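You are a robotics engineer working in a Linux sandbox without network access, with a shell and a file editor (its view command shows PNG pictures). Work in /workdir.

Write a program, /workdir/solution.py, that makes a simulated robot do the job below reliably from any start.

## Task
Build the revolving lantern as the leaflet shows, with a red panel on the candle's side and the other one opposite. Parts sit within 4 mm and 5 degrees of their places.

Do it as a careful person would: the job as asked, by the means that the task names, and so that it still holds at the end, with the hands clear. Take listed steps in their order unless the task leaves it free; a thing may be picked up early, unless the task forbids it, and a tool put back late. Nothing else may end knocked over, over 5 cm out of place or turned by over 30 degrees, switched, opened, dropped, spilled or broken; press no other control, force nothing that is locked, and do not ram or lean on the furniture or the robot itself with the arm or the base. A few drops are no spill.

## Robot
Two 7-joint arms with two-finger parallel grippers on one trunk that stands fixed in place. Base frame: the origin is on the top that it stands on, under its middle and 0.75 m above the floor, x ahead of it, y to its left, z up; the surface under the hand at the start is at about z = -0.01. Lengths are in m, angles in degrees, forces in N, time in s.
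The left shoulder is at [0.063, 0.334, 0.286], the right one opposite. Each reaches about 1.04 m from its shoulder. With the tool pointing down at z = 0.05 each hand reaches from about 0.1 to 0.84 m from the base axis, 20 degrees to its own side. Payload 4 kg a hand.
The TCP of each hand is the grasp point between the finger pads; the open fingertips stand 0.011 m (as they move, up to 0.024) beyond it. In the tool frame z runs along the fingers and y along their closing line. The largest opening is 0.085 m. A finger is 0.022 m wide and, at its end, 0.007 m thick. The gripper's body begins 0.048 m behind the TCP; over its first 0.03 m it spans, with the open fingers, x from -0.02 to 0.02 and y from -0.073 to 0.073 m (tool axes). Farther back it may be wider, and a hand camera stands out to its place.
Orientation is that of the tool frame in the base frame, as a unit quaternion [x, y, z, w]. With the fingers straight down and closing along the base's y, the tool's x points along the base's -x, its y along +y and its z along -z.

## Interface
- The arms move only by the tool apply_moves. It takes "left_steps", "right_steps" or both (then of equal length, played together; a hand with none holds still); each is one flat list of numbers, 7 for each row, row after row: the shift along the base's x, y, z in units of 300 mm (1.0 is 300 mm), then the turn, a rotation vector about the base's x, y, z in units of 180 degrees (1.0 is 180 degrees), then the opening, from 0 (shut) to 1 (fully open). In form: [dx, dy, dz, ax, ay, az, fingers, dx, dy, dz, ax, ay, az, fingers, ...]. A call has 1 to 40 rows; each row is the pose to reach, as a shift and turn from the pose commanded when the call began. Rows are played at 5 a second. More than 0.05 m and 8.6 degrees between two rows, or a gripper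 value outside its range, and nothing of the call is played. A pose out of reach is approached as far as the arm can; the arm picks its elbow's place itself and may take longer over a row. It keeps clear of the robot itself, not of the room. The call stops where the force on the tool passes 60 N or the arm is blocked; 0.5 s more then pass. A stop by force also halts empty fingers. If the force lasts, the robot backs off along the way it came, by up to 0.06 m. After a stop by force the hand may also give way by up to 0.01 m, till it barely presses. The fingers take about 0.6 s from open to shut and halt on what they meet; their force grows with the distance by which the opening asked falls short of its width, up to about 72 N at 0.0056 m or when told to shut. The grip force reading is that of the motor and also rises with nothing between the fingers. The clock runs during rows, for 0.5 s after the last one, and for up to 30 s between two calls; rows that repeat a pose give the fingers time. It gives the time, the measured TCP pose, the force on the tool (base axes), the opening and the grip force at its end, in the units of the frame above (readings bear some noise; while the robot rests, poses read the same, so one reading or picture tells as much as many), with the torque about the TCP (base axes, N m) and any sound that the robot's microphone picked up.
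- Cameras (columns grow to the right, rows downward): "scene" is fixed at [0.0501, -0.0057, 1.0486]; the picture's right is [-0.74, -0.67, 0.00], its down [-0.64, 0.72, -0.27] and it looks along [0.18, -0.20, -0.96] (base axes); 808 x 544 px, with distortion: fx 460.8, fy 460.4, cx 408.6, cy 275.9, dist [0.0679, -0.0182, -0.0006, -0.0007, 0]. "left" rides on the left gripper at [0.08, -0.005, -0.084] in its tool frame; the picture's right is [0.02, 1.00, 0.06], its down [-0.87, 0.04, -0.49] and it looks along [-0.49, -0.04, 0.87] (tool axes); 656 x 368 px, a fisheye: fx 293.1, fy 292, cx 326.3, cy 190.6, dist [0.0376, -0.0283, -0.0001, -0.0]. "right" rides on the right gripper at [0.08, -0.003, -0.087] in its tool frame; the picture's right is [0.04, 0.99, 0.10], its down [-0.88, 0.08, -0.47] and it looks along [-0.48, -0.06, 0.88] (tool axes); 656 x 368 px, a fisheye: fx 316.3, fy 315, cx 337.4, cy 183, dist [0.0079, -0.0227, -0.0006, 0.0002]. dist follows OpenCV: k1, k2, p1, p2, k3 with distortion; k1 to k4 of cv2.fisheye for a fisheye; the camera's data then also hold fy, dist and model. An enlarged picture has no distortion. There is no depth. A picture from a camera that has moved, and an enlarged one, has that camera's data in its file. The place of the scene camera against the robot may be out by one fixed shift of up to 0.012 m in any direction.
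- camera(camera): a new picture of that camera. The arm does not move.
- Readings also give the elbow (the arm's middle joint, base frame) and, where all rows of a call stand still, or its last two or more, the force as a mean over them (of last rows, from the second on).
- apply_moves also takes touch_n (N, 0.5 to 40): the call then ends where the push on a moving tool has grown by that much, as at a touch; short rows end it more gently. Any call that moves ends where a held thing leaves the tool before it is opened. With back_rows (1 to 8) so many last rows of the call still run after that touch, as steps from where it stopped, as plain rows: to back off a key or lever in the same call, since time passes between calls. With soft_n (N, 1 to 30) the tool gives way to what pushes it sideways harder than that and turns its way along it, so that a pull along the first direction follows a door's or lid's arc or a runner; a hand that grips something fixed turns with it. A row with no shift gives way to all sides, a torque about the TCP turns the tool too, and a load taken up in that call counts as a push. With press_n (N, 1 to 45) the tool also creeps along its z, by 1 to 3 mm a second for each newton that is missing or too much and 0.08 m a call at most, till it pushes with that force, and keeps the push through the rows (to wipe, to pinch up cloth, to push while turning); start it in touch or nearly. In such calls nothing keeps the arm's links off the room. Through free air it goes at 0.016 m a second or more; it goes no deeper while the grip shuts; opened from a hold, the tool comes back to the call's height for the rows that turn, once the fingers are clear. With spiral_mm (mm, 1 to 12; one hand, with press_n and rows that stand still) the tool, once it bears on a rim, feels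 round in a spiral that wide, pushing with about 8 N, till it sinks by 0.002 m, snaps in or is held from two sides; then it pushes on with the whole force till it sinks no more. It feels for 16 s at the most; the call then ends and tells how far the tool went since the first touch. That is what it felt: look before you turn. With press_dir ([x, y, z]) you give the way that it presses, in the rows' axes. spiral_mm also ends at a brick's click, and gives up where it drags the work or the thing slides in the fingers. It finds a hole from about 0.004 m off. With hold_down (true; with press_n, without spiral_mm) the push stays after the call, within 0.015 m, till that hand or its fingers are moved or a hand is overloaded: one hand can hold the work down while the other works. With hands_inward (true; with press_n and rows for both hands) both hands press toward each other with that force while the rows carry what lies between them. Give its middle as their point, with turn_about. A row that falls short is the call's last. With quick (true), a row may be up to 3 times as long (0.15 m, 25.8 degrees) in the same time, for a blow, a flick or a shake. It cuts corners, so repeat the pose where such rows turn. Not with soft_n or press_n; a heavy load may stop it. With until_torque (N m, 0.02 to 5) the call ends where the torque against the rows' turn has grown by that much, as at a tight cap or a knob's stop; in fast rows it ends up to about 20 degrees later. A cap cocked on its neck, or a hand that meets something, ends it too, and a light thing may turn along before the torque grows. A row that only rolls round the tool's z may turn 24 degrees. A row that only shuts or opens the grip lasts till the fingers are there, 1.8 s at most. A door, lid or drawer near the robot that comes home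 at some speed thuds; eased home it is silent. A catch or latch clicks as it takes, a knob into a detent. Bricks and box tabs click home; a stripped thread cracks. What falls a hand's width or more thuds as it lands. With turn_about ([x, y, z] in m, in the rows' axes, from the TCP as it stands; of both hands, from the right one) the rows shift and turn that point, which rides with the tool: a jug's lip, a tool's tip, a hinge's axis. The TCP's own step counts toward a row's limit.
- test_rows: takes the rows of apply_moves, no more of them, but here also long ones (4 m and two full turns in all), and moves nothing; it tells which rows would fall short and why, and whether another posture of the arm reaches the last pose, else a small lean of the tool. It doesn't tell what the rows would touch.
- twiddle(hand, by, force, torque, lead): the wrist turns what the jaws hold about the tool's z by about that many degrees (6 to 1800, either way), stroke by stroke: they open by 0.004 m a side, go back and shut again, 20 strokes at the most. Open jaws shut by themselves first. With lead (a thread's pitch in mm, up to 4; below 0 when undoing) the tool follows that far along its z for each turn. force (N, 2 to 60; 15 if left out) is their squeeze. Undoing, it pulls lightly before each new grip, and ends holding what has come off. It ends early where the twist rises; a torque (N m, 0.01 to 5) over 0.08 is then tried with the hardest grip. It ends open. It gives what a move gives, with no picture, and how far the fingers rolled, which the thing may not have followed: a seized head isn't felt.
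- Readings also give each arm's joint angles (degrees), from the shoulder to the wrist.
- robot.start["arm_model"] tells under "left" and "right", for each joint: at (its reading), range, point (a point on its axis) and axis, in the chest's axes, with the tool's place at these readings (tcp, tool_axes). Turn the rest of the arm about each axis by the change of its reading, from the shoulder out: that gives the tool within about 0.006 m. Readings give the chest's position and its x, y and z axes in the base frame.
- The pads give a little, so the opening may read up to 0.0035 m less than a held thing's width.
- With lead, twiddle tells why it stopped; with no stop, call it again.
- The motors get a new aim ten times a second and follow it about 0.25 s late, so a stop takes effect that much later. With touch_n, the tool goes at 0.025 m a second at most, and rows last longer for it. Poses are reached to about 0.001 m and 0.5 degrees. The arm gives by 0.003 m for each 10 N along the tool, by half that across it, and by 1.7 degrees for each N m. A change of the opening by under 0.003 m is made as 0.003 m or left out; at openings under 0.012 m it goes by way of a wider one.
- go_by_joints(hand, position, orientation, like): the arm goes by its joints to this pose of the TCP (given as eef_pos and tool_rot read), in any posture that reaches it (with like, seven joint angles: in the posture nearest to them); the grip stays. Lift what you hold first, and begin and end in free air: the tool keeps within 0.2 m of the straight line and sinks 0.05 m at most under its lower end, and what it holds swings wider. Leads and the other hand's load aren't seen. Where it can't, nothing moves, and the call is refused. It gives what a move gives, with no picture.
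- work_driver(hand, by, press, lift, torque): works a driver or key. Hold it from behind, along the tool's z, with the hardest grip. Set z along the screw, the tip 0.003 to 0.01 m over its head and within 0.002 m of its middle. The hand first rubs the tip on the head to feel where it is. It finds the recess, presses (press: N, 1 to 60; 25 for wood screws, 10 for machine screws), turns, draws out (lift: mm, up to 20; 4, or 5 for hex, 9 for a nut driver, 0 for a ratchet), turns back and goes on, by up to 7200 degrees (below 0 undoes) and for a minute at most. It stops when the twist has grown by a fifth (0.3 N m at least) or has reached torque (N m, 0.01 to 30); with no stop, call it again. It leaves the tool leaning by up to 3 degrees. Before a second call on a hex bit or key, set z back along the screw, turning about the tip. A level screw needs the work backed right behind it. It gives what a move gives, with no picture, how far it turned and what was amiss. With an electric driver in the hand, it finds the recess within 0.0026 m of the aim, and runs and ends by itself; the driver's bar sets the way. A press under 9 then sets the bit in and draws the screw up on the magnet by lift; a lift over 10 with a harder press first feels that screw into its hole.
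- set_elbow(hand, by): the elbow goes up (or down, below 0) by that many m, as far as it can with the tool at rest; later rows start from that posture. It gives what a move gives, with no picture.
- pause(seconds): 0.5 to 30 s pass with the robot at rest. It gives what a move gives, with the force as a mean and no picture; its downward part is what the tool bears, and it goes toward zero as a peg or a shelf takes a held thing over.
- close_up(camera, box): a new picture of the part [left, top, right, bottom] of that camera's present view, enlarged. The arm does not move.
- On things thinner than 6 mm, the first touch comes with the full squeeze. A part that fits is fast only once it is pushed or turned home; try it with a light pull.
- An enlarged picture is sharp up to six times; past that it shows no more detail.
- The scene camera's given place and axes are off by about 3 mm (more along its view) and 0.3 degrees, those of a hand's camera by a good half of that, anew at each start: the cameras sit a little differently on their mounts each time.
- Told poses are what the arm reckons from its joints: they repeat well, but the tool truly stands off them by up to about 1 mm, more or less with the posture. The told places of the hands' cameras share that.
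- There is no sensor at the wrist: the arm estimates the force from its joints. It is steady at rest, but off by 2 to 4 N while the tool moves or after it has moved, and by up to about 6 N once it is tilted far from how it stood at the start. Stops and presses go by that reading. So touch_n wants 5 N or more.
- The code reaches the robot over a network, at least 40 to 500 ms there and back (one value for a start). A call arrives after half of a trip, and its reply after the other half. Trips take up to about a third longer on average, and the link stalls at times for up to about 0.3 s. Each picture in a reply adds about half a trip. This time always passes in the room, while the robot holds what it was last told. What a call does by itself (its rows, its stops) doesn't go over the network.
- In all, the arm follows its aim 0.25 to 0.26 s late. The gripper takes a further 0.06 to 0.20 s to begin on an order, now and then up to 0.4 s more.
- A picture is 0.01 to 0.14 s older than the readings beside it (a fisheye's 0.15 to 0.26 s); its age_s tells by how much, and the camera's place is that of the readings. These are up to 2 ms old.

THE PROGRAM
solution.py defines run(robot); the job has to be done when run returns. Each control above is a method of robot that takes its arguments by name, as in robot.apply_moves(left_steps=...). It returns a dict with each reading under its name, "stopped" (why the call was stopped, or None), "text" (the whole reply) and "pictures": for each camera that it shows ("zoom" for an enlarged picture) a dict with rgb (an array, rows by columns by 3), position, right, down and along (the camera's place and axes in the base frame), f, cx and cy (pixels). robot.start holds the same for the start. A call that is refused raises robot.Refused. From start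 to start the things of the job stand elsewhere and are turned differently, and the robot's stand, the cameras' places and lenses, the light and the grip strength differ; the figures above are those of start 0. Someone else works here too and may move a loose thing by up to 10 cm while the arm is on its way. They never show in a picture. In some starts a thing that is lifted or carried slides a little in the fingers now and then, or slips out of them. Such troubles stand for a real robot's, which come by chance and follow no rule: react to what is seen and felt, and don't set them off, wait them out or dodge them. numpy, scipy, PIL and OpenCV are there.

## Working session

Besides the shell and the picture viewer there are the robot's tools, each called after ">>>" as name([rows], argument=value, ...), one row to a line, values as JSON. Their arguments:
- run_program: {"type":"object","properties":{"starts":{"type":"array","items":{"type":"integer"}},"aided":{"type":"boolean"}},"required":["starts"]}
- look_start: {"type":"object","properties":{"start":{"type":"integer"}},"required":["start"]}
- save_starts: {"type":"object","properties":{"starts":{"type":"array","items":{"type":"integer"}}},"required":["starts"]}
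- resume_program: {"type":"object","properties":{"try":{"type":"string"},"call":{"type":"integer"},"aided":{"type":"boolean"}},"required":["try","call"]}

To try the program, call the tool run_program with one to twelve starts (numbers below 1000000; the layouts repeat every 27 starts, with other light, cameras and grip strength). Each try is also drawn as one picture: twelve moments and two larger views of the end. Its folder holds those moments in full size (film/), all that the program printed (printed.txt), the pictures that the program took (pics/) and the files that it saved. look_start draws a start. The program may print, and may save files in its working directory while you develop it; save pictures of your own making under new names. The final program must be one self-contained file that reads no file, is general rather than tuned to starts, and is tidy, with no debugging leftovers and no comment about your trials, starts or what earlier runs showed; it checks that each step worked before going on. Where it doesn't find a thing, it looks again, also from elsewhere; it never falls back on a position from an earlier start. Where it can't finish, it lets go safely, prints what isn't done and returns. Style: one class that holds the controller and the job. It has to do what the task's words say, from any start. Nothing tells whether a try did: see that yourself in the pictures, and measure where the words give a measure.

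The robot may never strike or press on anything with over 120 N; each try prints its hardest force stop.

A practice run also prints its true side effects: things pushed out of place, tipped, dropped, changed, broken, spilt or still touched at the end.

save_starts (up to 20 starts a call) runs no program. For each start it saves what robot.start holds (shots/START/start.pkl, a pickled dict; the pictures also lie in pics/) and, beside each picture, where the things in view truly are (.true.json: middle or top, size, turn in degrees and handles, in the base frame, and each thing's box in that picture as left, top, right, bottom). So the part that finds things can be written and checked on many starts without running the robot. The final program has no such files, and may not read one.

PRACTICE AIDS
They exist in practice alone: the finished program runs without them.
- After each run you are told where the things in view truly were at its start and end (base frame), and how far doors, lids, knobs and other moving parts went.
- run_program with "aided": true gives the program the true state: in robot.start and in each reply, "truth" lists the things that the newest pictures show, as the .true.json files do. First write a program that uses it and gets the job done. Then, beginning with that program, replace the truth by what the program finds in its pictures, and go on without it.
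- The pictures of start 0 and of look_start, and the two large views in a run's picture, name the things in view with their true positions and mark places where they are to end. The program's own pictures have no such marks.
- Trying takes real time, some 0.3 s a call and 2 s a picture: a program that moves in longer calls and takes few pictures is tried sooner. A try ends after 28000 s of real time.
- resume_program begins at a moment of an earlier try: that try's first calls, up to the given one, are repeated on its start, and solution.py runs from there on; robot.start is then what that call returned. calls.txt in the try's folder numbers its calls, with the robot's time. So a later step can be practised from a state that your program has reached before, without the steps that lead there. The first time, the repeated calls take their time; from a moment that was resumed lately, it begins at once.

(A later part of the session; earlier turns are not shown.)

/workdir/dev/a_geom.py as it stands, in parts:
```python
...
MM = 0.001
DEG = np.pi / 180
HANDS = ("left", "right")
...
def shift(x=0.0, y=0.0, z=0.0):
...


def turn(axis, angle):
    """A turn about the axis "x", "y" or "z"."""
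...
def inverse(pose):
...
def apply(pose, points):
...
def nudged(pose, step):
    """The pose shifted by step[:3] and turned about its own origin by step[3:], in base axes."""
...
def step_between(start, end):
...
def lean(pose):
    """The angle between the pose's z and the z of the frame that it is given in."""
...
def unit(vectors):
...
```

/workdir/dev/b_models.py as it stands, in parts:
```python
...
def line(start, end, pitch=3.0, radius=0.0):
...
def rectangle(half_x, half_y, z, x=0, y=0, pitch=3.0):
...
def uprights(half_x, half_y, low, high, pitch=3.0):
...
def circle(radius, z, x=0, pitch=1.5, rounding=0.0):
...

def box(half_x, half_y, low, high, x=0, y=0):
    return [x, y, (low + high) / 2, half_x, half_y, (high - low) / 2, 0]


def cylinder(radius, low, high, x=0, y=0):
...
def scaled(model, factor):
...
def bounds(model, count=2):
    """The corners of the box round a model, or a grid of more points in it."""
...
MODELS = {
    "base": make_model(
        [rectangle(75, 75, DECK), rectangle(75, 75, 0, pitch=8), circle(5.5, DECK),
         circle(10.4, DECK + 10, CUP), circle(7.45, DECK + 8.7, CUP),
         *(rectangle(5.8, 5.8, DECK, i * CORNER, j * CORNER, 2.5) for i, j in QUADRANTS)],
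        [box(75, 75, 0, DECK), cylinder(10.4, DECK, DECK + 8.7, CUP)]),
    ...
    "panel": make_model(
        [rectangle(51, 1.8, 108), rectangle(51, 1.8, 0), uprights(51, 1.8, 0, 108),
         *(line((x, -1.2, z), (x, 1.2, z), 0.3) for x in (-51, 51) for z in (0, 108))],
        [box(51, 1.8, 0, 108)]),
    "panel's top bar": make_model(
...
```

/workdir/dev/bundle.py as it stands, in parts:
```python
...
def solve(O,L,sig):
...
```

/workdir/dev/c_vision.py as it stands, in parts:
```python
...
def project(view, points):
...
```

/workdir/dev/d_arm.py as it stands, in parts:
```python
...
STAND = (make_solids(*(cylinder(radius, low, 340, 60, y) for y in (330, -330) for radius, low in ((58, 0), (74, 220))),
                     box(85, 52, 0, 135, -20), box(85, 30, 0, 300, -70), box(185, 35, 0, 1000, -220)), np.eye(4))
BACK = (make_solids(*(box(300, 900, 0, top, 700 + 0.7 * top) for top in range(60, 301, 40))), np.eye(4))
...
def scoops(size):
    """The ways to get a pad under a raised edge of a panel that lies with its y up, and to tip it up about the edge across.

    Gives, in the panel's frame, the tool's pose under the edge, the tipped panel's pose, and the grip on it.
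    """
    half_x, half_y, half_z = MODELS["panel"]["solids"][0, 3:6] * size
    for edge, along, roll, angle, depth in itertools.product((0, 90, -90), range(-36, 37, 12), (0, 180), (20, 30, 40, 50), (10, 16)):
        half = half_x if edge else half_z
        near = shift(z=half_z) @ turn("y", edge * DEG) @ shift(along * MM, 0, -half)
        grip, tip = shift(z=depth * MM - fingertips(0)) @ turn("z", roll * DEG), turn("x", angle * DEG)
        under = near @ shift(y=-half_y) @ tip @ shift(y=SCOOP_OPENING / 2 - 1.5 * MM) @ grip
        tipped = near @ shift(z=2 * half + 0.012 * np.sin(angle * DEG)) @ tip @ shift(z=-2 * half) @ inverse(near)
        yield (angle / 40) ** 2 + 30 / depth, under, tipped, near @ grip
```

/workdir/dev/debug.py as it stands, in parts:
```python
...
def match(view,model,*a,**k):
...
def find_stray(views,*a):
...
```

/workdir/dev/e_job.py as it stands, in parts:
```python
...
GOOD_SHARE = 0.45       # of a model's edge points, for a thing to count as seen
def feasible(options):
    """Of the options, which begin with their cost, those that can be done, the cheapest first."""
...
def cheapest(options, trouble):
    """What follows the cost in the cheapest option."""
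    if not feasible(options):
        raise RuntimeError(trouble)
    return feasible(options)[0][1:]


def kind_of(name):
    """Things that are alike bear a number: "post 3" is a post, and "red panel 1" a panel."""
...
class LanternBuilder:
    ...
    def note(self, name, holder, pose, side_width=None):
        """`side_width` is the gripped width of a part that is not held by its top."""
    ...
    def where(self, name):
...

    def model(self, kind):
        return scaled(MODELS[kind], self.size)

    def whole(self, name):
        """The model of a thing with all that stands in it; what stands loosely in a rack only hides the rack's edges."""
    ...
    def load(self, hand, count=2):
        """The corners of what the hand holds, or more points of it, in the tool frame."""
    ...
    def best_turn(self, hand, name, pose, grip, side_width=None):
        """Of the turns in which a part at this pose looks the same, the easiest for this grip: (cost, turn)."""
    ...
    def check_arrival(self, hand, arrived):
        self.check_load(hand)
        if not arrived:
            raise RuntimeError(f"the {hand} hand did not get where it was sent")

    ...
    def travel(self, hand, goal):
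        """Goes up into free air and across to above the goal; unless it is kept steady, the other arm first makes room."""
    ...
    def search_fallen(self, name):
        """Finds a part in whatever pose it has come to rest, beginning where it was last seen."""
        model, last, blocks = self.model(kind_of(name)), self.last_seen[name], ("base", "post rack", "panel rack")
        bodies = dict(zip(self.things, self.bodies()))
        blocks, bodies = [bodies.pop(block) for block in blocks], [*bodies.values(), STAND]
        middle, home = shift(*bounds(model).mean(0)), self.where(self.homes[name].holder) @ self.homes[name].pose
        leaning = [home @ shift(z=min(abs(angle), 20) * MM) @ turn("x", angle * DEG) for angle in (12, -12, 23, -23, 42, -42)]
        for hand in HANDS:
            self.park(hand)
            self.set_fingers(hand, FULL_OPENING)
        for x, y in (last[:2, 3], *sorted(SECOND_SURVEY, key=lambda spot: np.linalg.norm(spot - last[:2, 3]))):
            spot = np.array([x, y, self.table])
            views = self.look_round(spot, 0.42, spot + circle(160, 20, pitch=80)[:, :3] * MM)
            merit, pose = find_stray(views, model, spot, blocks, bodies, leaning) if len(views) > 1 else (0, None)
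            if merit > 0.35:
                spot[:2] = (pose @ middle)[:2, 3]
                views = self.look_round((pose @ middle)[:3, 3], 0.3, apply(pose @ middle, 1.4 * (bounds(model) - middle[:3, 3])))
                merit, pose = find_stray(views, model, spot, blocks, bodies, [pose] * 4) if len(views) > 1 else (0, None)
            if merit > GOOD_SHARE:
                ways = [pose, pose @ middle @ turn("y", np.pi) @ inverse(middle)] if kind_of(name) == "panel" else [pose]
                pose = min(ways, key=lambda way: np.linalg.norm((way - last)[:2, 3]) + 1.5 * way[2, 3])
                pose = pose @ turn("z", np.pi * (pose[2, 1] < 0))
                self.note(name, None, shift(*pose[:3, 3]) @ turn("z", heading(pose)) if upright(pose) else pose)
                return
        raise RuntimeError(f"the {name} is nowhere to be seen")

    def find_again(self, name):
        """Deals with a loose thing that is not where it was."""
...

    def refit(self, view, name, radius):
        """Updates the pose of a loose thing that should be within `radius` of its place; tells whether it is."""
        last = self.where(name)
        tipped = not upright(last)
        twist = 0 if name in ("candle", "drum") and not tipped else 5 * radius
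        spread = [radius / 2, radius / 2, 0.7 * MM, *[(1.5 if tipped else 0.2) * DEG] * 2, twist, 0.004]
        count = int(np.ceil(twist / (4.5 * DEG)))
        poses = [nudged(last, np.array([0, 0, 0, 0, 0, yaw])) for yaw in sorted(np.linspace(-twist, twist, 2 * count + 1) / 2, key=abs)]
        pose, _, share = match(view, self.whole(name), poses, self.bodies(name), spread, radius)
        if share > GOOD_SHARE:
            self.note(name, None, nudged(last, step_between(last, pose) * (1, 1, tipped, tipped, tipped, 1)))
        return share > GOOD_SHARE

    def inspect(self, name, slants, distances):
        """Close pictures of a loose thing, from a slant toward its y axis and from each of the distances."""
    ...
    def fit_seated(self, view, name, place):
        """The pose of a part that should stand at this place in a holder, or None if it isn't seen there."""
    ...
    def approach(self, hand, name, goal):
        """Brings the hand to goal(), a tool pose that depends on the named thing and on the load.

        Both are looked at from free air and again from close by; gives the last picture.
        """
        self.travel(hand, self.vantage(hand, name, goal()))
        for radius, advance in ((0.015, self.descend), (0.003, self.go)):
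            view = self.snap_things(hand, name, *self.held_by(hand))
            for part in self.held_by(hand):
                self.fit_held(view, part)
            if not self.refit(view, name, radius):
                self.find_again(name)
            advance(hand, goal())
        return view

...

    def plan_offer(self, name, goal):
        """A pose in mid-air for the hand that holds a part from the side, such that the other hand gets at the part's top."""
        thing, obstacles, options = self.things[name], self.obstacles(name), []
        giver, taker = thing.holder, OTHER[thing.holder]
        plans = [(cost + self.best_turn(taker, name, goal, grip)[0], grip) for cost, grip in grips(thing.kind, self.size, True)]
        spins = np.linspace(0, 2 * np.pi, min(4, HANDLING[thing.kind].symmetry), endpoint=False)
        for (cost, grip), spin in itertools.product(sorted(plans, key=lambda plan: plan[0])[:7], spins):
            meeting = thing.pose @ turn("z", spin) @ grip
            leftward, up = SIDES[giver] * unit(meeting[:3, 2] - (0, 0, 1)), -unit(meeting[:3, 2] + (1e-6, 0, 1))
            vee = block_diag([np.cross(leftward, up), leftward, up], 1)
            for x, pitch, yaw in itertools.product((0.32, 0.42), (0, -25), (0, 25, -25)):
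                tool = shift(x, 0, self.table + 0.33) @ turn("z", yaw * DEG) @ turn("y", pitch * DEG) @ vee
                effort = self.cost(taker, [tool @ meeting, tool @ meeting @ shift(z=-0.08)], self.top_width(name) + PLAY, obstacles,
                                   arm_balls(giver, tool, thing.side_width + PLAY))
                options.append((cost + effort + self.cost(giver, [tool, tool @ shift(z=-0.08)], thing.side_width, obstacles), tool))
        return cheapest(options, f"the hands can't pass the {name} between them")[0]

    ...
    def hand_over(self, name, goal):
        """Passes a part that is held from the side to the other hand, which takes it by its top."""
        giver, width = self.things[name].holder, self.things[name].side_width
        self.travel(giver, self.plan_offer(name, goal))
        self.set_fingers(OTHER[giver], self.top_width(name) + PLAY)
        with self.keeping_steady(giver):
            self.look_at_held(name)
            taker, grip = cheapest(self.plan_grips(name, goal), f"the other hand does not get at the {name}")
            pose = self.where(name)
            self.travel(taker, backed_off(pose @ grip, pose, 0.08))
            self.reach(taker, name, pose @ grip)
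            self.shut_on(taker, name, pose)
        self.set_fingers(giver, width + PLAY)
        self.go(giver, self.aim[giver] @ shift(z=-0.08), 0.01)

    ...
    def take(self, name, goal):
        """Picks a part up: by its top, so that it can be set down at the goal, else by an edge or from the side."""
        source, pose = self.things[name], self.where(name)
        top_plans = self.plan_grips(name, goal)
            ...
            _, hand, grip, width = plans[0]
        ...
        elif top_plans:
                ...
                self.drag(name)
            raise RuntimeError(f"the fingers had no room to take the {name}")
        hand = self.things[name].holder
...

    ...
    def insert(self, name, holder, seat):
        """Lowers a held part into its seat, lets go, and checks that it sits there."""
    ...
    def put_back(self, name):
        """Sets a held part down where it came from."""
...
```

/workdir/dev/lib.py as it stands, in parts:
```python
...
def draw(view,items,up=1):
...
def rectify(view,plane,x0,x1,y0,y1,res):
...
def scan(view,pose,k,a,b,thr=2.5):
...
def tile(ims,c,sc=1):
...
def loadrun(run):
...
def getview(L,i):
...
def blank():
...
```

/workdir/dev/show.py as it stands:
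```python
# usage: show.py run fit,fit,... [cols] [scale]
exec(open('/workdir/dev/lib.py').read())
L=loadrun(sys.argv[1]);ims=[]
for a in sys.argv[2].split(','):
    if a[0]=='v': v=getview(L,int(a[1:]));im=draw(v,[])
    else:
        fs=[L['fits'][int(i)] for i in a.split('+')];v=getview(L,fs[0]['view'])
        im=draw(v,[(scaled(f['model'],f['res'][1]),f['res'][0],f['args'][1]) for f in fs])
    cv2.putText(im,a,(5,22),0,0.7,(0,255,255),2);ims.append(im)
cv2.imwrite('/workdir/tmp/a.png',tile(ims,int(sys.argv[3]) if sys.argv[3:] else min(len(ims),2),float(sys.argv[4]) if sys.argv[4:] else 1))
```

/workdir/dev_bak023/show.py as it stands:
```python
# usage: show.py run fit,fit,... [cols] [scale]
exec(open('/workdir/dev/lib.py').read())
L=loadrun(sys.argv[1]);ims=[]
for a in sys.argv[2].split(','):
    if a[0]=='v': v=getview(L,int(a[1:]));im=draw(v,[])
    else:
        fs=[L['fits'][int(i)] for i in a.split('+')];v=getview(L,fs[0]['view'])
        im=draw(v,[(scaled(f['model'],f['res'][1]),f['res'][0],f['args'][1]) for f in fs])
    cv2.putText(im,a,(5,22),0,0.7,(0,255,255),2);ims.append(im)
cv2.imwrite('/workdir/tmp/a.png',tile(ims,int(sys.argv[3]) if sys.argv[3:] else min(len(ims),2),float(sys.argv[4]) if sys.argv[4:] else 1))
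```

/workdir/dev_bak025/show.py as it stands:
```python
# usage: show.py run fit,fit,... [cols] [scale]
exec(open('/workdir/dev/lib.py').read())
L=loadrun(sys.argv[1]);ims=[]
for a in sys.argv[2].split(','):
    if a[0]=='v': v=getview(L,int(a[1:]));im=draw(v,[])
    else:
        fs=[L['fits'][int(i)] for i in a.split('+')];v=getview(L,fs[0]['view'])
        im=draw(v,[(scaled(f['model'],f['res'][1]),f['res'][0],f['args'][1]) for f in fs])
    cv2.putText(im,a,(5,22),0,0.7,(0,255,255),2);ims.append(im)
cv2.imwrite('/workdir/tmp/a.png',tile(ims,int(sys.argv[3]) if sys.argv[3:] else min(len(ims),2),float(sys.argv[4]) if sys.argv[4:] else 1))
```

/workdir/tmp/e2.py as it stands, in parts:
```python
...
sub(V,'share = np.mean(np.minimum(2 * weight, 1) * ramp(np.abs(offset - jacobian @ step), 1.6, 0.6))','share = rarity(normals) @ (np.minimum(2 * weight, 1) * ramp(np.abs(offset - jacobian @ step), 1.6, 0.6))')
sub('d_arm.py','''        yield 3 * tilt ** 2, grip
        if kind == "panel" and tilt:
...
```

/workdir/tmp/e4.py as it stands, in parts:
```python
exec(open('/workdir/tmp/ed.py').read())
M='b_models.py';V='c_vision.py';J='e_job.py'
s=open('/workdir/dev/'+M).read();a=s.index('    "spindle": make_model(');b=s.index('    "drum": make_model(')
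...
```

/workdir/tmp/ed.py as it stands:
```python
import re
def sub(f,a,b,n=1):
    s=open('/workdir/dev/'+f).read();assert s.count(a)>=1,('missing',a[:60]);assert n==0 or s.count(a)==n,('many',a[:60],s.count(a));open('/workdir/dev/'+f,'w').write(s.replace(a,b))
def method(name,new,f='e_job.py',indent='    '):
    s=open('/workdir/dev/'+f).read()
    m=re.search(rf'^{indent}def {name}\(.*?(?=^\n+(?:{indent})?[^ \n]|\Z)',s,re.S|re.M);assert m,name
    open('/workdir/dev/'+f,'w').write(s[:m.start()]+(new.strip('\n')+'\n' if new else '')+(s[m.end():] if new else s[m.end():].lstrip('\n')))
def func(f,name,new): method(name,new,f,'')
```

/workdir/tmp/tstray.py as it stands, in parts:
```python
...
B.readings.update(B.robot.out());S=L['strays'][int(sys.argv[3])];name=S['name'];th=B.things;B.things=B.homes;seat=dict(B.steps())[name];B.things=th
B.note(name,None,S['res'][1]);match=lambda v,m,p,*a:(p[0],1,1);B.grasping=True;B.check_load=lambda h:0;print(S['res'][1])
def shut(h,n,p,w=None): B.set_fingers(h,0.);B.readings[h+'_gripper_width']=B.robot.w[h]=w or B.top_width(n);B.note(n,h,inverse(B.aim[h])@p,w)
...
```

```bash
cd /workdir && python3 dev/sum.py '027*' | sed 's/ mov([^)]*)//g; s/ low([^)]*)//g; s/the //g; s/ panel / /g; s/did not get where it was sent/short/g; s/fingers had no room to take/noroom/g' | cut -c1-1000
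```

```text
027_start108 1175.2 s1.0658 z-0.0110 | po1@31 r0.9 | po2@69 STOP@182.6 held thing left tool; t !slip S#0(0.79 0 0 [ 0 1 -0]) S#1(0.79 0 0 [-0 1 0]) l2.1 | po3@146 l0.0 | po4@178 l0.5 | yepa2@207 !slip S#2(0.88 156 25 [-1 0 -0]) S#3(0.83 156 25 [-1 0 -2]) HAND_ l1.1 | repa2@307 !slip S#4(0.56 90 3 [ 36 4 -36]) S#5(0.53 90 3 [ 33 8 -37]) DRAG !noroom red 2 !red 2 is not where it was !panel rack is not where it was S#6(0.45 90 3 [ 27 -3 -36]) S#7(0.81 14 14 [-1 -1 -1]) r0.6 | repa1@434 !slip S#8(0.73 23 22 [ 1 -0 -0]) S#9(0.72 23 22 [ 1 -1 0]) HAND_ l0.9 | yepa1@535 !slip r1.0
027_start113 1934.2 s1.0223 z-0.0100 | po1@32 l2.6 | po2@67 l2.1 | po3@101 l0.9 | po4@133 STOP@371.2 arm was blocked; comman drawn r0.3 | repa2@223 !slip S#0(0.76 74 106 [-1 -0 -0]) S#1(0.74 106 106 [-1 0 -1]) SCOOP HAND_ l7.4 | repa1@325 !slip S#2(0.75 64 115 [ 1 0 -0]) S#3(0.68 116 115 [ 0 1 -1]) SCOOP STOP@1032.0 held thing left tool; t !slip S#4(0.70 107 107 [-0 0 0]) S#5(0.63 107 107 [-0 0 -1]) SCOOP HAND_ l2.5 | yepa1@475 !slip S#6(0.75 12 12 [ 0 -0 -0]) S#7(0.74 168 12 [ 0 -0 -0]) l0.1 | yepa2@545 !slip S#8(0.66 73 73 [ 9 -2 -3]) S#9(0.52 106 72 [10 -3 -4]) !yellow 2 is not where it was S#10(0.55 80 72 [ 9 -3 -7]) S#11(0.52 80 72 [10 -4 -8]) !yellow 2 is not where it was S#12(0.68 90 72 [ -2 1 -18]) S#13(0.84 72 72 [ 0 -0 -1]) !fingers did not shut on yellow 2 as they should S#14(0.60 76 104 [-3 2 -1]) S#15(0.59 104 104 [ 1 1 -0]) DRAG !noroom yellow 2
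027_start116 794.6 s1.0721 z-0.0068 | po1@31 r0.7 | po2@64 l0.7 | po3@99 r0.2 | po4@134 r0.0 | yepa2@164 !slip S#0(0.87 23 23 [ 0 -0 -1]) S#1(0.86 23 23 [ 0 -0 -1]) HAND_ l0.3 | yepa1@261 !slip S#2(0.82 156 24 [-1 0 -1]) S#3(0.86 24 24 [-1 0 -1]) !hands can't pass yellow 1 between them r29.6 | repa2@323 !noroom red 2 | repa1@323 !slip S#4(0.50 90 3 [-12 -4 -36]) S#5(0.41 90 3 [-12 -4 -36]) S#6(0.47 90 25 [6 2 1]) S#7(0.55 90 3 [-13 -9 -36]) !no hand reaches red 1
027_start91 1092.3 s1.0495 z-0.0012 | po1@32 r0.7 | po2@65 STOP@153.8 held thing left tool; t !slip S#0(0.28 89 0 [ 7 46 27]) S#1(0.18 89 0 [ -9 51 -46]) !post 2 is nowhere to be seen S#2(0.25 51 90 [-98 -49 44]) S#3(0.22 178 0 [15 52 18]) !post 2 is nowhere to be seen S#4(0.28 178 0 [26 48 13]) S#5(0.22 180 0 [-8 53 25]) !post 2 is nowhere to be seen S#6(0.27 174 0 [25 45 9]) S#7(0.24 90 0 [ 41 54 -46]) !post 2 is nowhere to be seen | po3@185 r2.1 | po4@217 drawn l0.1 | yepa2@290 !slip S#8(0.86 24 24 [-0 2 -0]) S#9(0.81 24 24 [-0 1 -1]) HAND_ l0.6 | repa2@390 !slip | repa1@411 !fingers did not shut on red 1 as they should !fingers did not shut on red 1 as they should !slip | yepa1@465 !slip r5.6
027_start92 1158.0 s1.0241 z-0.0049 | po1@32 r9.5 | po2@68 r0.4 | po3@102 r2.0 | po4@133 drawn r0.6 | repa2@199 !slip | yepa1@220 !slip S#0(0.83 156 24 [-0 1 -2]) S#1(0.87 156 24 [-0 0 -2]) HAND_ l5.2 | repa1@317 !slip S#2(0.52 89 88 [-42 1 8]) S#3(0.37 89 88 [-39 -1 8]) S#4(0.66 106 104 [ 1 -0 -0]) S#5(0.65 75 104 [ 0 0 -1]) SCOOP HAND_ l1.8 | yepa2@433 !slip S#6(0.73 101 104 [ 1 1 -0]) S#7(0.80 104 104 [-0 1 -1]) SCOOP HAND_ l1.8
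027_start93 1181.6 s0.9331 z-0.0096 | po1@32 l0.3 | po2@66 l0.0 | po3@100 l-0.2 | po4@133 drawn r0.7 | yepa2@205 !slip r0.7 | repa2@255 !slip S#0(0.69 108 108 [ 0 0 -0]) S#1(0.66 73 108 [-0 0 -1]) SCOOP HAND_ l1.3 | repa1@361 !slip !red 1 does not stand in rack !fingers did not shut on red 1 as they should !fingers did not shut on red 1 as they should !red 1 does not stand in rack | yepa1@437 !fingers did not shut on yellow 1 as they should !fingers did not shut on yellow 1 as they should !slip S#2(0.61 90 12 [ -9 8 -41]) S#3(0.70 90 12 [ -9 7 -41]) !left hand short
```

```bash
cd /workdir
grep -v "fit#" runs/027_start113/log.txt | grep -B6 -A5 "arm was blocked" | cut -c1-200 | head -16; cat > tmp/v3.py <<'EOF'
exec(open('/workdir/dev/lib.py').read())
ims=[]
for r,i in (('027_start108',3),('027_start92',7),('027_start113',1),('027_start93',1)):
    L=loadrun(r);S=L['strays'][i];P=S['res'][1];s=L['views'][-1]['size']
    v=max((getview(L,k) for k in S['views']),key=lambda v:abs(unit(v['camera'][:3,3]-P[:3,3])@P[:3,1]))
    sd=np.sign((v['camera'][:3,3]-P[:3,3])@P[:3,1])
    ims.append(rectify(v,P@shift(y=sd*.001)@turn('x',np.pi/2)@np.diag([s,s,s,1]),-60,60,-6,114,.35))
    print('x',scan(v,P,s,(-55,sd,20),(55,sd,20),4));print('z',scan(v,P,s,(33,sd,-5),(33,sd,113),4))
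cv2.imwrite('/workdir/tmp/a.png',tile(ims,4))
EOF
python3 tmp/v3.py
```

```text
 353.2   grasp right post 4 <-0.0 -9.1 113.5 y90.0 t36.0> -> None 
 355.2   set_fingers left 0.0000 -> None w 0.0 g 75.1 F [-0.3, -0.4, -0.4] e [ 0.1  0.   0.1 -0.1 -0.1  0. ]
 363.6   follow left . -> None q [-50.8, 23.3, 9.9, 101.9, -11.4, 89.8, -9.7] dq 10
 366.1   STOP apply_moves stopped in row 7 (left hand): the force on the tool changed by as much as was asked; the commanded pose now lies on the row's line, as far along as the tool got
 366.1   TEXT stopped in row 7 (left hand): the force on the tool changed by as much as was asked; the commanded pose now lies on the row's line, as far along as the tool got
 368.6   feel_down left <200.6 384.3 34.2 y74.2 t-35.0> 0.0020 -> 0.0113 w 0.0 g 74.3 F [-0.4, -0.6, 2.3] e [-0.2  0.6  0.  -0.2  0.1 -0. ]
 371.2   STOP apply_moves stopped in row 40 (right hand): the arm was blocked; the commanded pose is now the measured one
 371.2   TEXT stops so far: 1 / stopped in row 40 (right hand): the arm was blocked; the commanded pose is now the measured one
 380.7   TEXT stops so far: 1
 389.6   TEXT stops so far: 1
 398.6   TEXT stops so far: 1
 407.5   TEXT stops so far: 1
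 416.5   TEXT stops so far: 1
x -51.16(38) -45.18(5) -40.83(13) -39.72(15) 39.42(19) 40.53(19) 44.81(13) 45.70(9) 50.87(36) 54.19(28)
z -2.31(121) 0.04(85) 5.42(7) 9.46(21) 10.69(21) 95.18(13) 96.53(12) 101.12(18) 103.25(20) 107.06(22)
x -52.11(56) -46.41(32) -45.32(27) -41.25(43) -40.07(44) 39.26(52) 40.35(51) 44.33(15) 45.05(16) 50.93(53)
z -1.65(13) -0.57(52) 5.04(12) 9.89(51) 10.97(51) 95.44(47) 96.53(47) 101.04(30) 101.96(37) 107.48(55)
x -51.33(38) -45.64(28) -40.96(38) -39.59(38) 39.40(40) 40.69(40) 45.09(34) 50.87(43)
z -0.37(17) 5.19(38) 6.45(13) 10.58(34) 11.93(34) 96.15(47) 97.42(46) 101.88(50) 102.89(12) 107.78(59) 109.72(19)
x -51.18(34) -45.36(31) -40.84(41) -39.23(41) 39.33(44) 40.84(45) 44.75(40) 50.98(48)
z -1.81(24) -0.02(56) 4.87(9) 6.06(48) 10.35(46) 11.84(46) 95.86(39) 97.35(39) 100.94(16) 102.54(45) 107.02(4) 108.22(16)
```

View /workdir/tmp/a.png

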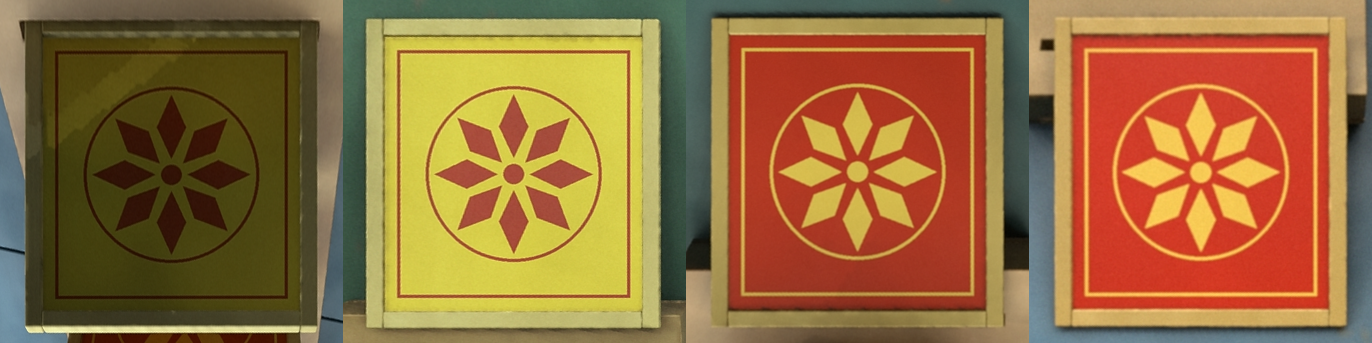

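```bash
cd /workdir && grep -c "def flower" dev/b_models.py; cat > tmp/e1.py <<'EOF'
exec(open('/workdir/tmp/ed.py').read())
sub('b_models.py','''def box(half_x''','''def flower(y, z):
    """The outlines of the eight petals that are printed on a panel."""
    petal = np.array([(0, 0, 6), (5.2, 0, 17.5), (0, 0, 28), (-5.2, 0, 17.5)])
    petals = [apply(shift(0, y, z) @ turn("y", angle * DEG), petal) for angle in range(0, 360, 45)]
    return np.vstack([line(corners[k - 1], corners[k], 3.5) for corners in petals for k in range(4)])


def box(half_x''')
sub('b_models.py','''uprights(51, 1.8, 0, 108),
''','''uprights(51, 1.8, 0, 108), flower(0.3, 54), flower(-0.3, 54),
''')
sub('b_models.py','''        [box(51, 1.8, 0, 108)]),''','''        [box(51, 0.3, 0, 108), box(51, 1.8, 0, 6), box(51, 1.8, 102, 108), *(box(3, 1.8, 0, 108, x) for x in (48, -48))]),''')
sub('d_arm.py','MODELS["panel"]["solids"][0, 3:6] * size','np.ptp(bounds(MODELS["panel"]), axis=0) / 2 * size')
EOF
python3 tmp/e1.py; cat > tmp/s.py <<'EOF'
exec(open('/workdir/dev/lib.py').read())
R=[];B=blank()
for d in sorted(sum((glob.glob('/workdir/runs/'+p) for p in sys.argv[2:]),[])):
    L=loadrun(d.split('/')[-1])
    for i,f in enumerate(L['fits']):
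        if f['tag']!='fit_seated' or kind_of(f['name'])!='panel': continue
        v=getview(L,f['view']);B.size=v['size'];m=B.model('panel');mid=bounds(m).mean(0);r=match(v,m,*f['args']);c0=apply(f['p0'],mid)
        T=min([t for t in v['truth'] if t['name'].endswith('panel')],key=lambda t:np.linalg.norm(c0-t['centre']),default=dict(centre=[9,9,9],tilt=0))
        y=f['p0'][:3,1];ang=np.degrees(np.arcsin(abs(unit(v['camera'][:3,3]-c0)@y)))
        R.append((L['run'],i,np.linalg.norm(c0-T['centre'])*1000,ang,np.linalg.norm(v['camera'][:3,3]-c0),c0[2]-v['table']>.07,f['res'][2],r[2],*((apply(q[0],mid)-T['centre'])@f['p0'][:3,k]*1000 for k in (1,0) for q in (f['res'],r))))
pickle.dump(R,open(sys.argv[1],'wb'))
EOF
cat > tmp/s2.py <<'EOF'
import pickle,numpy as np
np.set_printoptions(precision=2,suppress=True)
R=pickle.load(open('tmp/r1.pkl','rb'))+pickle.load(open('tmp/r2.pkl','rb'));A=np.array([r[2:] for r in R],float)
for nm,s in (('rack near',(A[:,3]==0)&(A[:,2]<.3)),('base near',(A[:,3]==1)&(A[:,2]<.3)),('far',A[:,2]>=.3)):
    p=A[s&(A[:,0]<6)];print(nm,len(p),'old',np.percentile(p[:,4],(0,10,50)),'new',np.percentile(p[:,5],(0,10,50)),'err y,y,x,x sd',p[:,6:].std(0),'max',abs(p[:,6:]).max(0))
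print('absent (off,angle,base,old,new)',' '.join(f"({min(a[0],99):.0f},{a[1]:.0f},{a[3]:.0f},{a[4]*100:.0f},{a[5]*100:.0f})" for a in A if a[0]>=6 and max(a[4:6])>.38),(A[:,0]>=6).sum())
EOF
export OMP_NUM_THREADS=1 OPENBLAS_NUM_THREADS=1; (python3 tmp/s.py tmp/r1.pkl '025*' '023*5[68]' & python3 tmp/s.py tmp/r2.pkl '027*' '023*59'; wait); python3 tmp/s2.py
```

```text
0
rack near 93 old [0.62 0.79 0.87] new [0.61 0.68 0.83] err y,y,x,x sd [0.75 0.77 0.99 0.99] max [2.22 2.75 2.51 2.51]
base near 47 old [0.86 0.92 0.99] new [0.72 0.85 0.99] err y,y,x,x sd [0.83 0.88 1.02 1.02] max [1.85 2.17 2.67 2.67]
far 17 old [0.46 0.78 0.9 ] new [0.3  0.64 0.9 ] err y,y,x,x sd [0.89 0.77 0.6  0.6 ] max [2.24 2.29 1.44 1.45]
absent (off,angle,base,old,new) (99,10,1,38,24) (99,10,1,38,25) (83,10,1,52,26) (82,10,1,53,29) (99,10,1,50,34) (27,20,0,54,36) (26,1,0,44,57) (26,20,0,55,36) (26,1,0,49,49) (27,20,0,55,38) (26,1,0,58,44) (27,20,0,54,37) (26,1,0,44,44) 68
```

```bash
cd /workdir && grep -n "def recover\|def home\|def carry" dev/e_job.py; for s in 55 57 60 61 63 67 83 85; do sed -n '/===== crown/,$p' runs/025_start$s/log.txt | grep "refit" | awk '{printf "%s %s %s, ", $2,$5,$7}'; echo; done; python3 dev/show.py 025_start63 254 1 0.8
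```

```text
905:    def recover(self, name, seats):
916:    def carry(self, name, seat):
fit#251 crown 0.94, fit#252 crown 0.86, fit#255 base 0.69, fit#258 base 0.66, fit#259 base 0.68, 
fit#246 crown 0.88, fit#247 crown 0.83, fit#248 base 0.71, fit#250 crown 0.88, fit#251 crown 0.85, fit#254 base 0.65, fit#257 base 0.49, fit#258 base 0.67, 
fit#250 crown 0.83, fit#251 crown 0.83, fit#254 base 0.65, fit#257 base 0.51, fit#258 base 0.68, 
fit#244 crown 0.94, fit#245 crown 0.92, fit#248 base 0.60, fit#251 base 0.54, fit#252 base 0.66, 
fit#243 crown 0.93, fit#244 crown 0.11, fit#245 base 0.76, fit#247 crown 0.94, fit#248 crown 0.92, fit#251 base 0.76, fit#254 base 0.49, fit#255 base 0.64, 
fit#248 crown 0.90, fit#249 crown 0.83, fit#252 base 0.69, fit#255 base 0.68, fit#256 base 0.64, 
fit#246 crown 0.96, fit#247 crown 0.96, fit#250 base 0.64, fit#253 base 0.51, fit#254 base 0.63, 
fit#246 crown 0.90, fit#247 crown 0.85, fit#250 base 0.73, fit#253 base 0.59, fit#254 base 0.63, 
```

View /workdir/tmp/a.png

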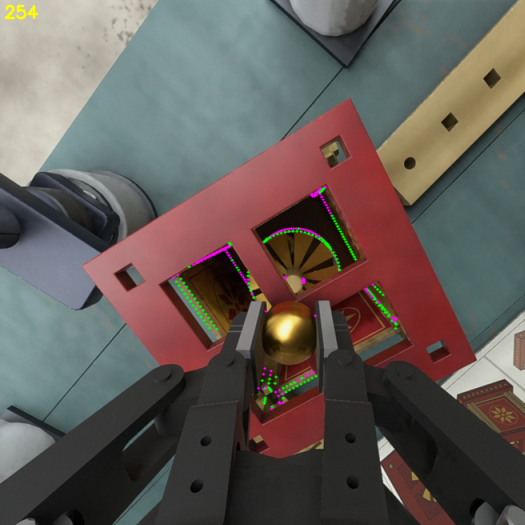

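```bash
cd /workdir && cat > tmp/e1.py <<'EOF'
exec(open('/workdir/tmp/ed.py').read())
method('recover','''
    def recover(self, name, seat):
        """Looks for a lost part: in its rack or its seat on the base, if it was lost over them, then all round."""
        home = self.homes[name]
        for holder, place in ((home.holder, home.pose), ("base", seat)):
            if holder and np.linalg.norm((self.where(holder) @ place - self.last_seen[name])[:2, 3]) < 0.1:
                view, = self.inspect(holder, (22, -22, 10, -10), (0.36,))
                if not self.refit(view, holder, 0.015):
                    self.find_again(holder)
                if self.fit_seated(view, name, self.where(holder) @ place) is not None:
                    self.note(name, holder, place)
                    return
        self.search_fallen(name)
''')
method('carry','''
    def carry(self, name, seat):
        """Brings a part to its seat on the base, from wherever it is by now."""
        if name not in self.things:
            self.recover(name, seat)
        if self.things[name].holder == "base":
            return
        goal = self.where("base") @ seat
        if self.things[name].holder not in HANDS:
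            self.take(name, goal)
        if self.things[name].side_width:
            self.hand_over(name, goal)
        thing = self.things[name]
        if np.isinf(self.best_turn(thing.holder, name, goal, inverse(thing.pose))[0]):
            self.put_back(name)
            self.take(name, goal)
        self.insert(name, "base", seat)
''')
sub('e_job.py','''    def model(self, kind):''','''    def home(self, name):
        """Where a part stood at first; in a rack, wherever that rack is now."""
        return self.where(self.homes[name].holder) @ self.homes[name].pose

    def model(self, kind):''')
sub('e_job.py','self.where(self.homes[name].holder) @ self.homes[name].pose\n        leaning','self.home(name)\n        leaning')
sub('e_job.py','''        """A pose in mid-air for the hand that holds a part from the side, such that the other hand gets at the part's top."""''',
'''        """Poses in mid-air for the hand that holds a part from the side, such that the other hand gets at its top."""''')
sub('e_job.py','''        return cheapest(options, f"the hands can't pass the {name} between them")[0]''','''        return feasible(options)''')
sub('e_job.py','def plan_offer(','def plan_offers(')
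sub('e_job.py','''        """Passes a part that is held from the side to the other hand, which takes it by its top."""
''','''        """Passes a part that is held from the side to the other hand, which takes it by its top.

        If that hand does not reach the goal, it takes the part so that it can put it back.
        """
''')
sub('e_job.py','''        self.travel(giver, self.plan_offer(name, goal))
''','''        offers = self.plan_offers(name, goal)
        if not offers:
            goal = self.home(name)
            offers = self.plan_offers(name, goal)
        self.travel(giver, *cheapest(offers, f"the hands can't pass the {name} between them"))
''')
EOF
grep -q "def plan_offers" dev/e_job.py || python3 tmp/e1.py; cat > tmp/c.py <<'EOF'
exec(open('/workdir/dev/lib.py').read())
for s in sys.argv[1:]:
    r='025_start'+s;L=loadrun(r);B=blank();B.__dict__.update(pickle.load(open(max(glob.glob(f'/workdir/runs/{r}/state_*'),key=lambda p:int(p.split('_')[-1][:-4])),'rb')))
    F=[f for f in L['fits'] if f['tag']=='refit' and f['name']=='base'][-3:-1];out=[]
    for f in F:
        v=getview(L,f['view']);m=B.whole('base');a=f['args'];q=match(v,m,*a);T=[t for t in v['truth'] if t['name']=='lantern base']
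        out.append(f"{f['res'][2]:.2f}->{q[2]:.2f} e"+str([np.round((z[0][:2,3]-T[0]['centre'][:2])*1000,1).tolist() for z in (f['res'],q)] if T else ''))
    print(s,*out,'off',[round(float(match(v,m,[shift(x,y)@p for p in a[0]],*a[1:])[2]),2) for x,y in((.012,0),(0,.012),(-.02,-.02),(-.04,0))])
EOF
export OMP_NUM_THREADS=1 OPENBLAS_NUM_THREADS=1; (python3 tmp/c.py 55 57 60 61 > tmp/h1.txt & python3 tmp/c.py 63 67 83 85 > tmp/h2.txt; wait); cat tmp/h1.txt tmp/h2.txt
```

```text
55 0.69->0.68 e[[-1.5, -1.8], [-1.5, -1.8]] 0.66->0.62 e[[-0.8, -1.9], [-1.1, -2.0]] off [0.28, 0.26, 0.24, 0.15]
57 0.65->0.63 e[[1.6, 1.2], [1.7, 1.1]] 0.49->0.51 e[[1.6, 1.3], [1.8, 1.2]] off [0.33, 0.21, 0.17, 0.15]
60 0.65->0.65 e[[0.3, 0.2], [0.5, 0.1]] 0.51->0.56 e[[0.4, 0.1], [0.5, 0.2]] off [0.23, 0.22, 0.17, 0.16]
61 0.60->0.62 e[[0.3, 0.6], [0.3, 0.9]] 0.54->0.54 e[[0.4, 1.4], [0.3, 1.6]] off [0.32, 0.32, 0.18, 0.18]
63 0.76->0.74 e[[0.1, -0.4], [0.2, -0.5]] 0.49->0.50 e[[-0.1, -0.3], [0.0, -0.3]] off [0.35, 0.2, 0.18, 0.15]
67 0.69->0.66 e[[1.0, 0.6], [1.2, 0.8]] 0.68->0.66 e[[0.8, 0.9], [0.8, 1.0]] off [0.24, 0.39, 0.29, 0.21]
83 0.64->0.61 e[[0.4, -0.5], [0.2, -0.5]] 0.51->0.56 e[[0.1, 0.1], [0.1, 0.1]] off [0.29, 0.33, 0.19, 0.15]
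85 0.73->0.73 e[[1.0, -0.2], [1.1, -0.2]] 0.59->0.59 e[[0.8, -0.9], [0.8, -1.0]] off [0.35, 0.23, 0.2, 0.14]
```

```bash
cd /workdir && cat > tmp/e1.py <<'EOF'
exec(open('/workdir/tmp/ed.py').read())
sub('e_job.py','def refit(self, view, name, radius):','def refit(self, view, name, radius, enough=GOOD_SHARE):')
sub('e_job.py','''        if share > GOOD_SHARE:
            self.note(name, None, nudged(last, step_between(last, pose) * (1, 1, tipped, tipped, tipped, 1)))
        return share > GOOD_SHARE''','''        if share > enough:
            self.note(name, None, nudged(last, step_between(last, pose) * (1, 1, tipped, tipped, tipped, 1)))
        return share > enough''')
sub('e_job.py','Both are looked at from free air and again from close by; gives the last picture.','Both are looked at from free air and again from close by, where the load hides more; gives the last picture.')
sub('e_job.py','for radius, advance in ((0.015, self.descend), (0.003, self.go)):','for radius, enough, advance in ((0.015, GOOD_SHARE, self.descend), (0.003, 0.8 * GOOD_SHARE, self.go)):')
sub('e_job.py','if not self.refit(view, name, radius):','if not self.refit(view, name, radius, enough):')
EOF
grep -q "enough=GOOD" dev/e_job.py || python3 tmp/e1.py
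cat > tmp/f.py <<'EOF'
exec(open('/workdir/dev/lib.py').read())
for a in sys.argv[1:]:
    r,ii=a.split(':');L=loadrun(r);out=[]
    for i in ii.split(','):
        S=L['strays'][int(i)];V=[getview(L,k) for k in S['views']];m=scaled(MODELS[kind_of(S['name'])],V[0]['size']);t=time.time()
        q,P=find_stray(V,m,*S['args'][1:]);c=apply(P,bounds(m).mean(0))
        T=min([t for v in V for t in v['truth'] if t['name'].endswith(kind_of(S['name']))],key=lambda t:np.linalg.norm(c-t['centre']))
        out.append(f"#{i} {S['res'][0]:.2f}->{q:.2f} {lean(P)/DEG:.0f}/{T['tilt']} e{np.linalg.norm(c-T['centre'])*1000:.0f}")
    print(r,' | '.join(out),round(time.time()-t))
EOF
export OMP_NUM_THREADS=1 OPENBLAS_NUM_THREADS=1; (python3 tmp/f.py 027_start108:2,4,6,8 027_start93:0,2 027_start116:0,4 027_start92:2,4,6 > tmp/h1.txt 2>&1 & python3 tmp/f.py 027_start113:0,2,4,6,8,9,10,12,13,14 023_start54:2 023_start56:13 > tmp/h2.txt 2>&1; wait); cat tmp/h1.txt tmp/h2.txt; python3 - <<'EOF'
exec(open('/workdir/dev/lib.py').read())
L=loadrun('027_start91');cv2.imwrite('/workdir/tmp/a.png',tile([draw(getview(L,k),[]) for k in L['strays'][0]['views']],3,0.7))
EOF
```

```text
027_start108 #2 0.88->0.91 24/25 e1 | #4 0.56->0.82 25/25 e0 | #6 0.45->0.39 90/3 e47 | #8 0.73->0.85 22/22 e1 13
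027_start93 #0 0.69->0.72 108/108 e1 | #2 0.61->0.50 169/12 e2 14
027_start116 #0 0.87->0.93 157/23 e1 | #4 0.50->0.40 90/1 e39 13
027_start92 #2 0.52->0.36 95/0 e49 | #4 0.66->0.73 105/104 e1 | #6 0.73->0.77 104/104 e1 14
027_start113 #0 0.76->0.78 74/106 e1 | #2 0.75->0.76 116/115 e1 | #4 0.70->0.81 73/107 e0 | #6 0.75->0.80 12/12 e1 | #8 0.66->0.31 90/73 e47 | #9 0.52->0.74 72/72 e0 | #10 0.55->0.36 100/72 e12 | #12 0.68->0.82 72/72 e1 | #13 0.84->0.82 71/72 e1 | #14 0.60->0.67 104/104 e1 13
023_start54 #2 0.62->0.71 75/104 e1 13
023_start56 #13 0.55->0.73 136/44 e1 12
```

View /workdir/tmp/a.png

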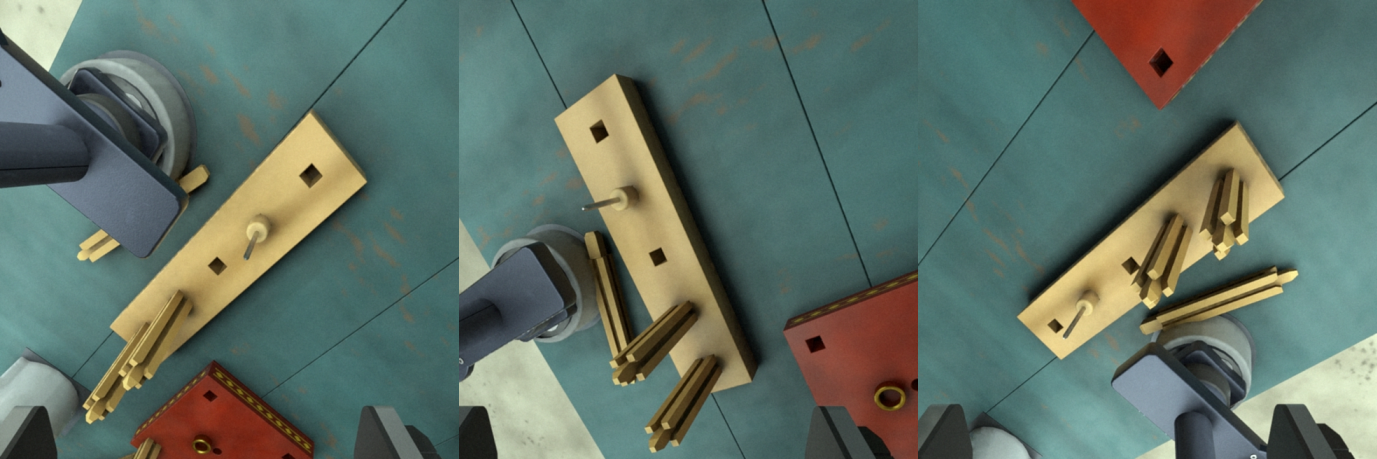

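```bash
cd /workdir && cat > tmp/m.py <<'EOF'
exec(open('/workdir/dev/lib.py').read())
L=loadrun('027_start91');V=[getview(L,k) for k in L['strays'][0]['views']]
def tri(px):
    A=np.zeros((3,3));b=np.zeros(3)
    for v,p in zip(V,px):
        d=unit(v['camera'][:3,:3]@np.r_[(np.array(p)/.7-v['centre'])/v['f'],1]);M=np.eye(3)-np.outer(d,d);A+=M;b+=M@v['camera'][:3,3]
    x=np.linalg.solve(A,b);return x*1000,[np.rint(project(v,x)*.7-p) for v,p in zip(V,px)]
print(tri([(150,258),(108,311),(239,342)]));print(tri([(186,198),(89,240),(192,385)]))
def wire(v,S):
    im=draw(v,[])
    for s in S/np.r_[[MM]*6,1]:
        lo,hi=s[2]-s[5],s[2]+s[5]
        E=np.vstack([circle(s[3],lo),circle(s[3],hi)] if s[6] else [rectangle(s[3],s[4],lo),rectangle(s[3],s[4],hi),uprights(s[3],s[4],lo,hi)])[:,:3]+(s[0],s[1],0)
        for p in project(v,E*MM):
            if abs(p).max()<2000: cv2.circle(im,tuple(np.rint(p).astype(int)),1,(0,255,255),-1)
    return im
S=eval(sys.argv[1]);L2=loadrun('027_start113');V2=[getview(L2,k) for k in L2['strays'][14]['views']]
cv2.imwrite('/workdir/tmp/a.png',tile([wire(v,S) for v in V+V2],3,0.7))
EOF
python3 tmp/m.py 'make_solids(cylinder(52,0,25),box(100,30,105,120,-42),cylinder(18,120,260,-30))'
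```

```text
(array([ 71.243, -28.427, 100.056]), [array([-6.,  1.]), array([ 6., -5.]), array([-1.,  4.])])
(array([72.458, 25.922, 96.603]), [array([3., 2.]), array([-11.,   0.]), array([ 2., -8.])])
```

View /workdir/tmp/a.png

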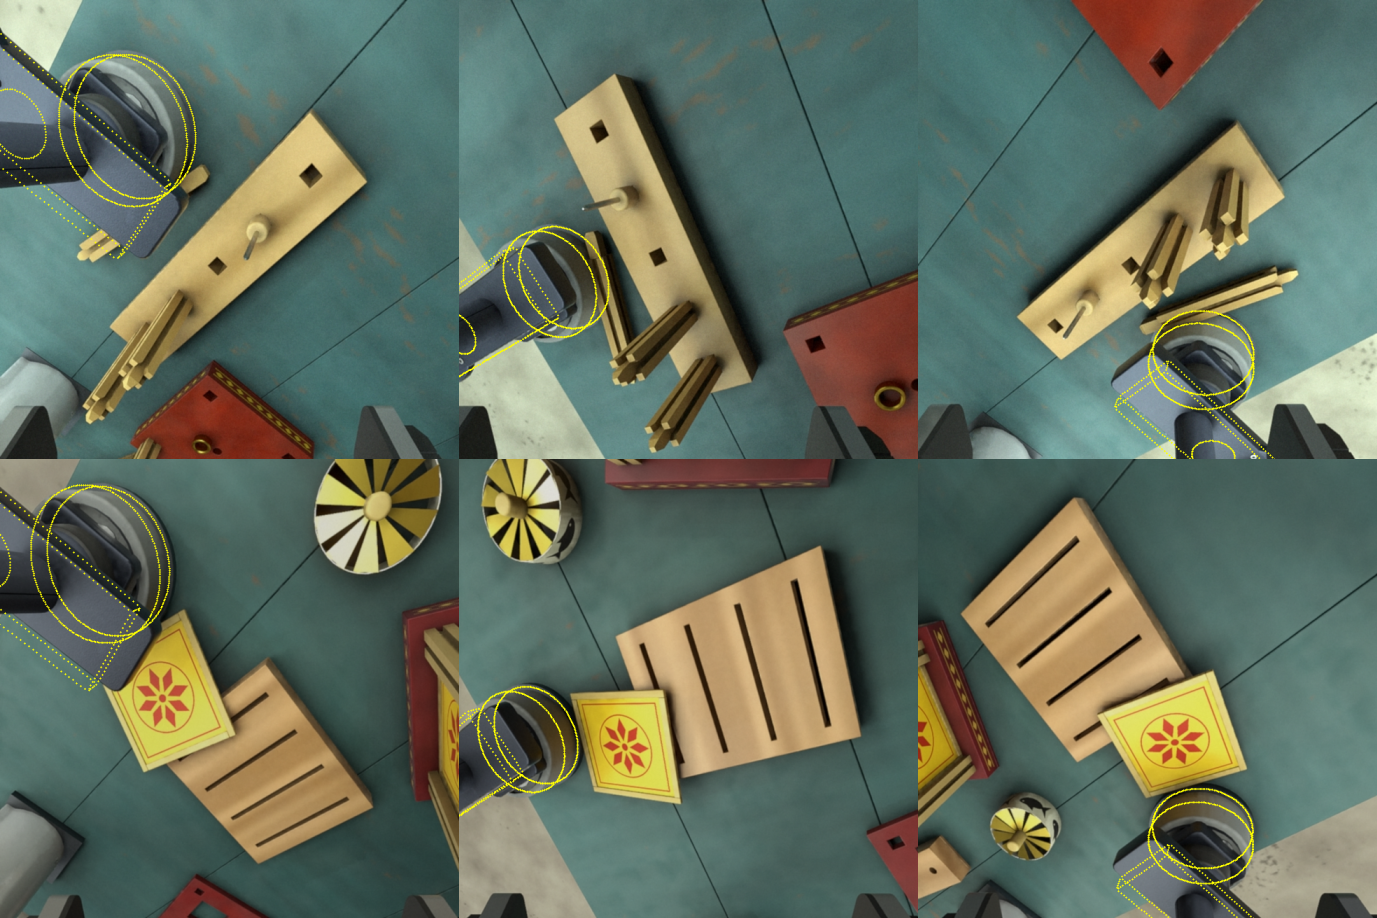

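```bash
cd /workdir && cat > tmp/e1.py <<'EOF'
exec(open('/workdir/tmp/ed.py').read())
sub('d_arm.py','box(85, 52, 0, 135, -20), box(85, 30, 0, 300, -70), box(185, 35, 0, 1000, -220)), np.eye(4))',
'''cylinder(49, -15, 30), cylinder(40, 30, 80), box(115, 31, 78, 115, -41),
                     box(85, 30, 115, 300, -70), box(185, 35, 115, 1000, -220)), np.eye(4))''')
EOF
grep -q "cylinder(49, -15" dev/d_arm.py || python3 tmp/e1.py
python3 - <<'EOF'
s=open('/workdir/tmp/tstray.py').read()
if 'refind' not in s:
    s=s.replace("B.note(name,None,S['res'][1])","a=S['args'];S['res']=find_stray([getview(L,k) for k in S['views']],B.model(kind_of(name)),a[1],a[2],[*a[3][:-1],STAND],*a[4:]);print('refind',S['res'][0])\nB.note(name,None,S['res'][1])").replace("print(S['res'][1])","print(S['res'][1][:3,2:].T)")
    open('/workdir/tmp/tstray.py','w').write(s)
EOF
export OMP_NUM_THREADS=1 OPENBLAS_NUM_THREADS=1; (python3 tmp/tstray.py 027_start91 65 0 > tmp/h1.txt 2>&1; python3 tmp/tstray.py 027_start116 261 3 >> tmp/h1.txt 2>&1 ) & python3 tmp/tstray.py 027_start113 545 15 > tmp/h2.txt 2>&1; wait; tail -n 12 tmp/h1.txt tmp/h2.txt | cut -c1-200
```

```text
==> tmp/h1.txt <==
refind 0.2770855290938118
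[[ 0.082  0.997  0.015]
 [ 0.119 -0.089  0.109]]
[]
refind 0.8954508392353169
[[ 0.397 -0.068 -0.916]
 [ 0.244 -0.418  0.121]]
the fingers had no room to take the yellow panel 1; trying again
the fingers had no room to take the yellow panel 1; trying again
FAIL the fingers had no room to take the yellow panel 1
[]

==> tmp/h2.txt <==
refind 0.6828051295655909
[[-0.877  0.409 -0.25 ]
 [ 0.143 -0.078  0.022]]
the fingers had no room to take the yellow panel 2; trying again
the fingers had no room to take the yellow panel 2; trying again
FAIL the fingers had no room to take the yellow panel 2
[]
```

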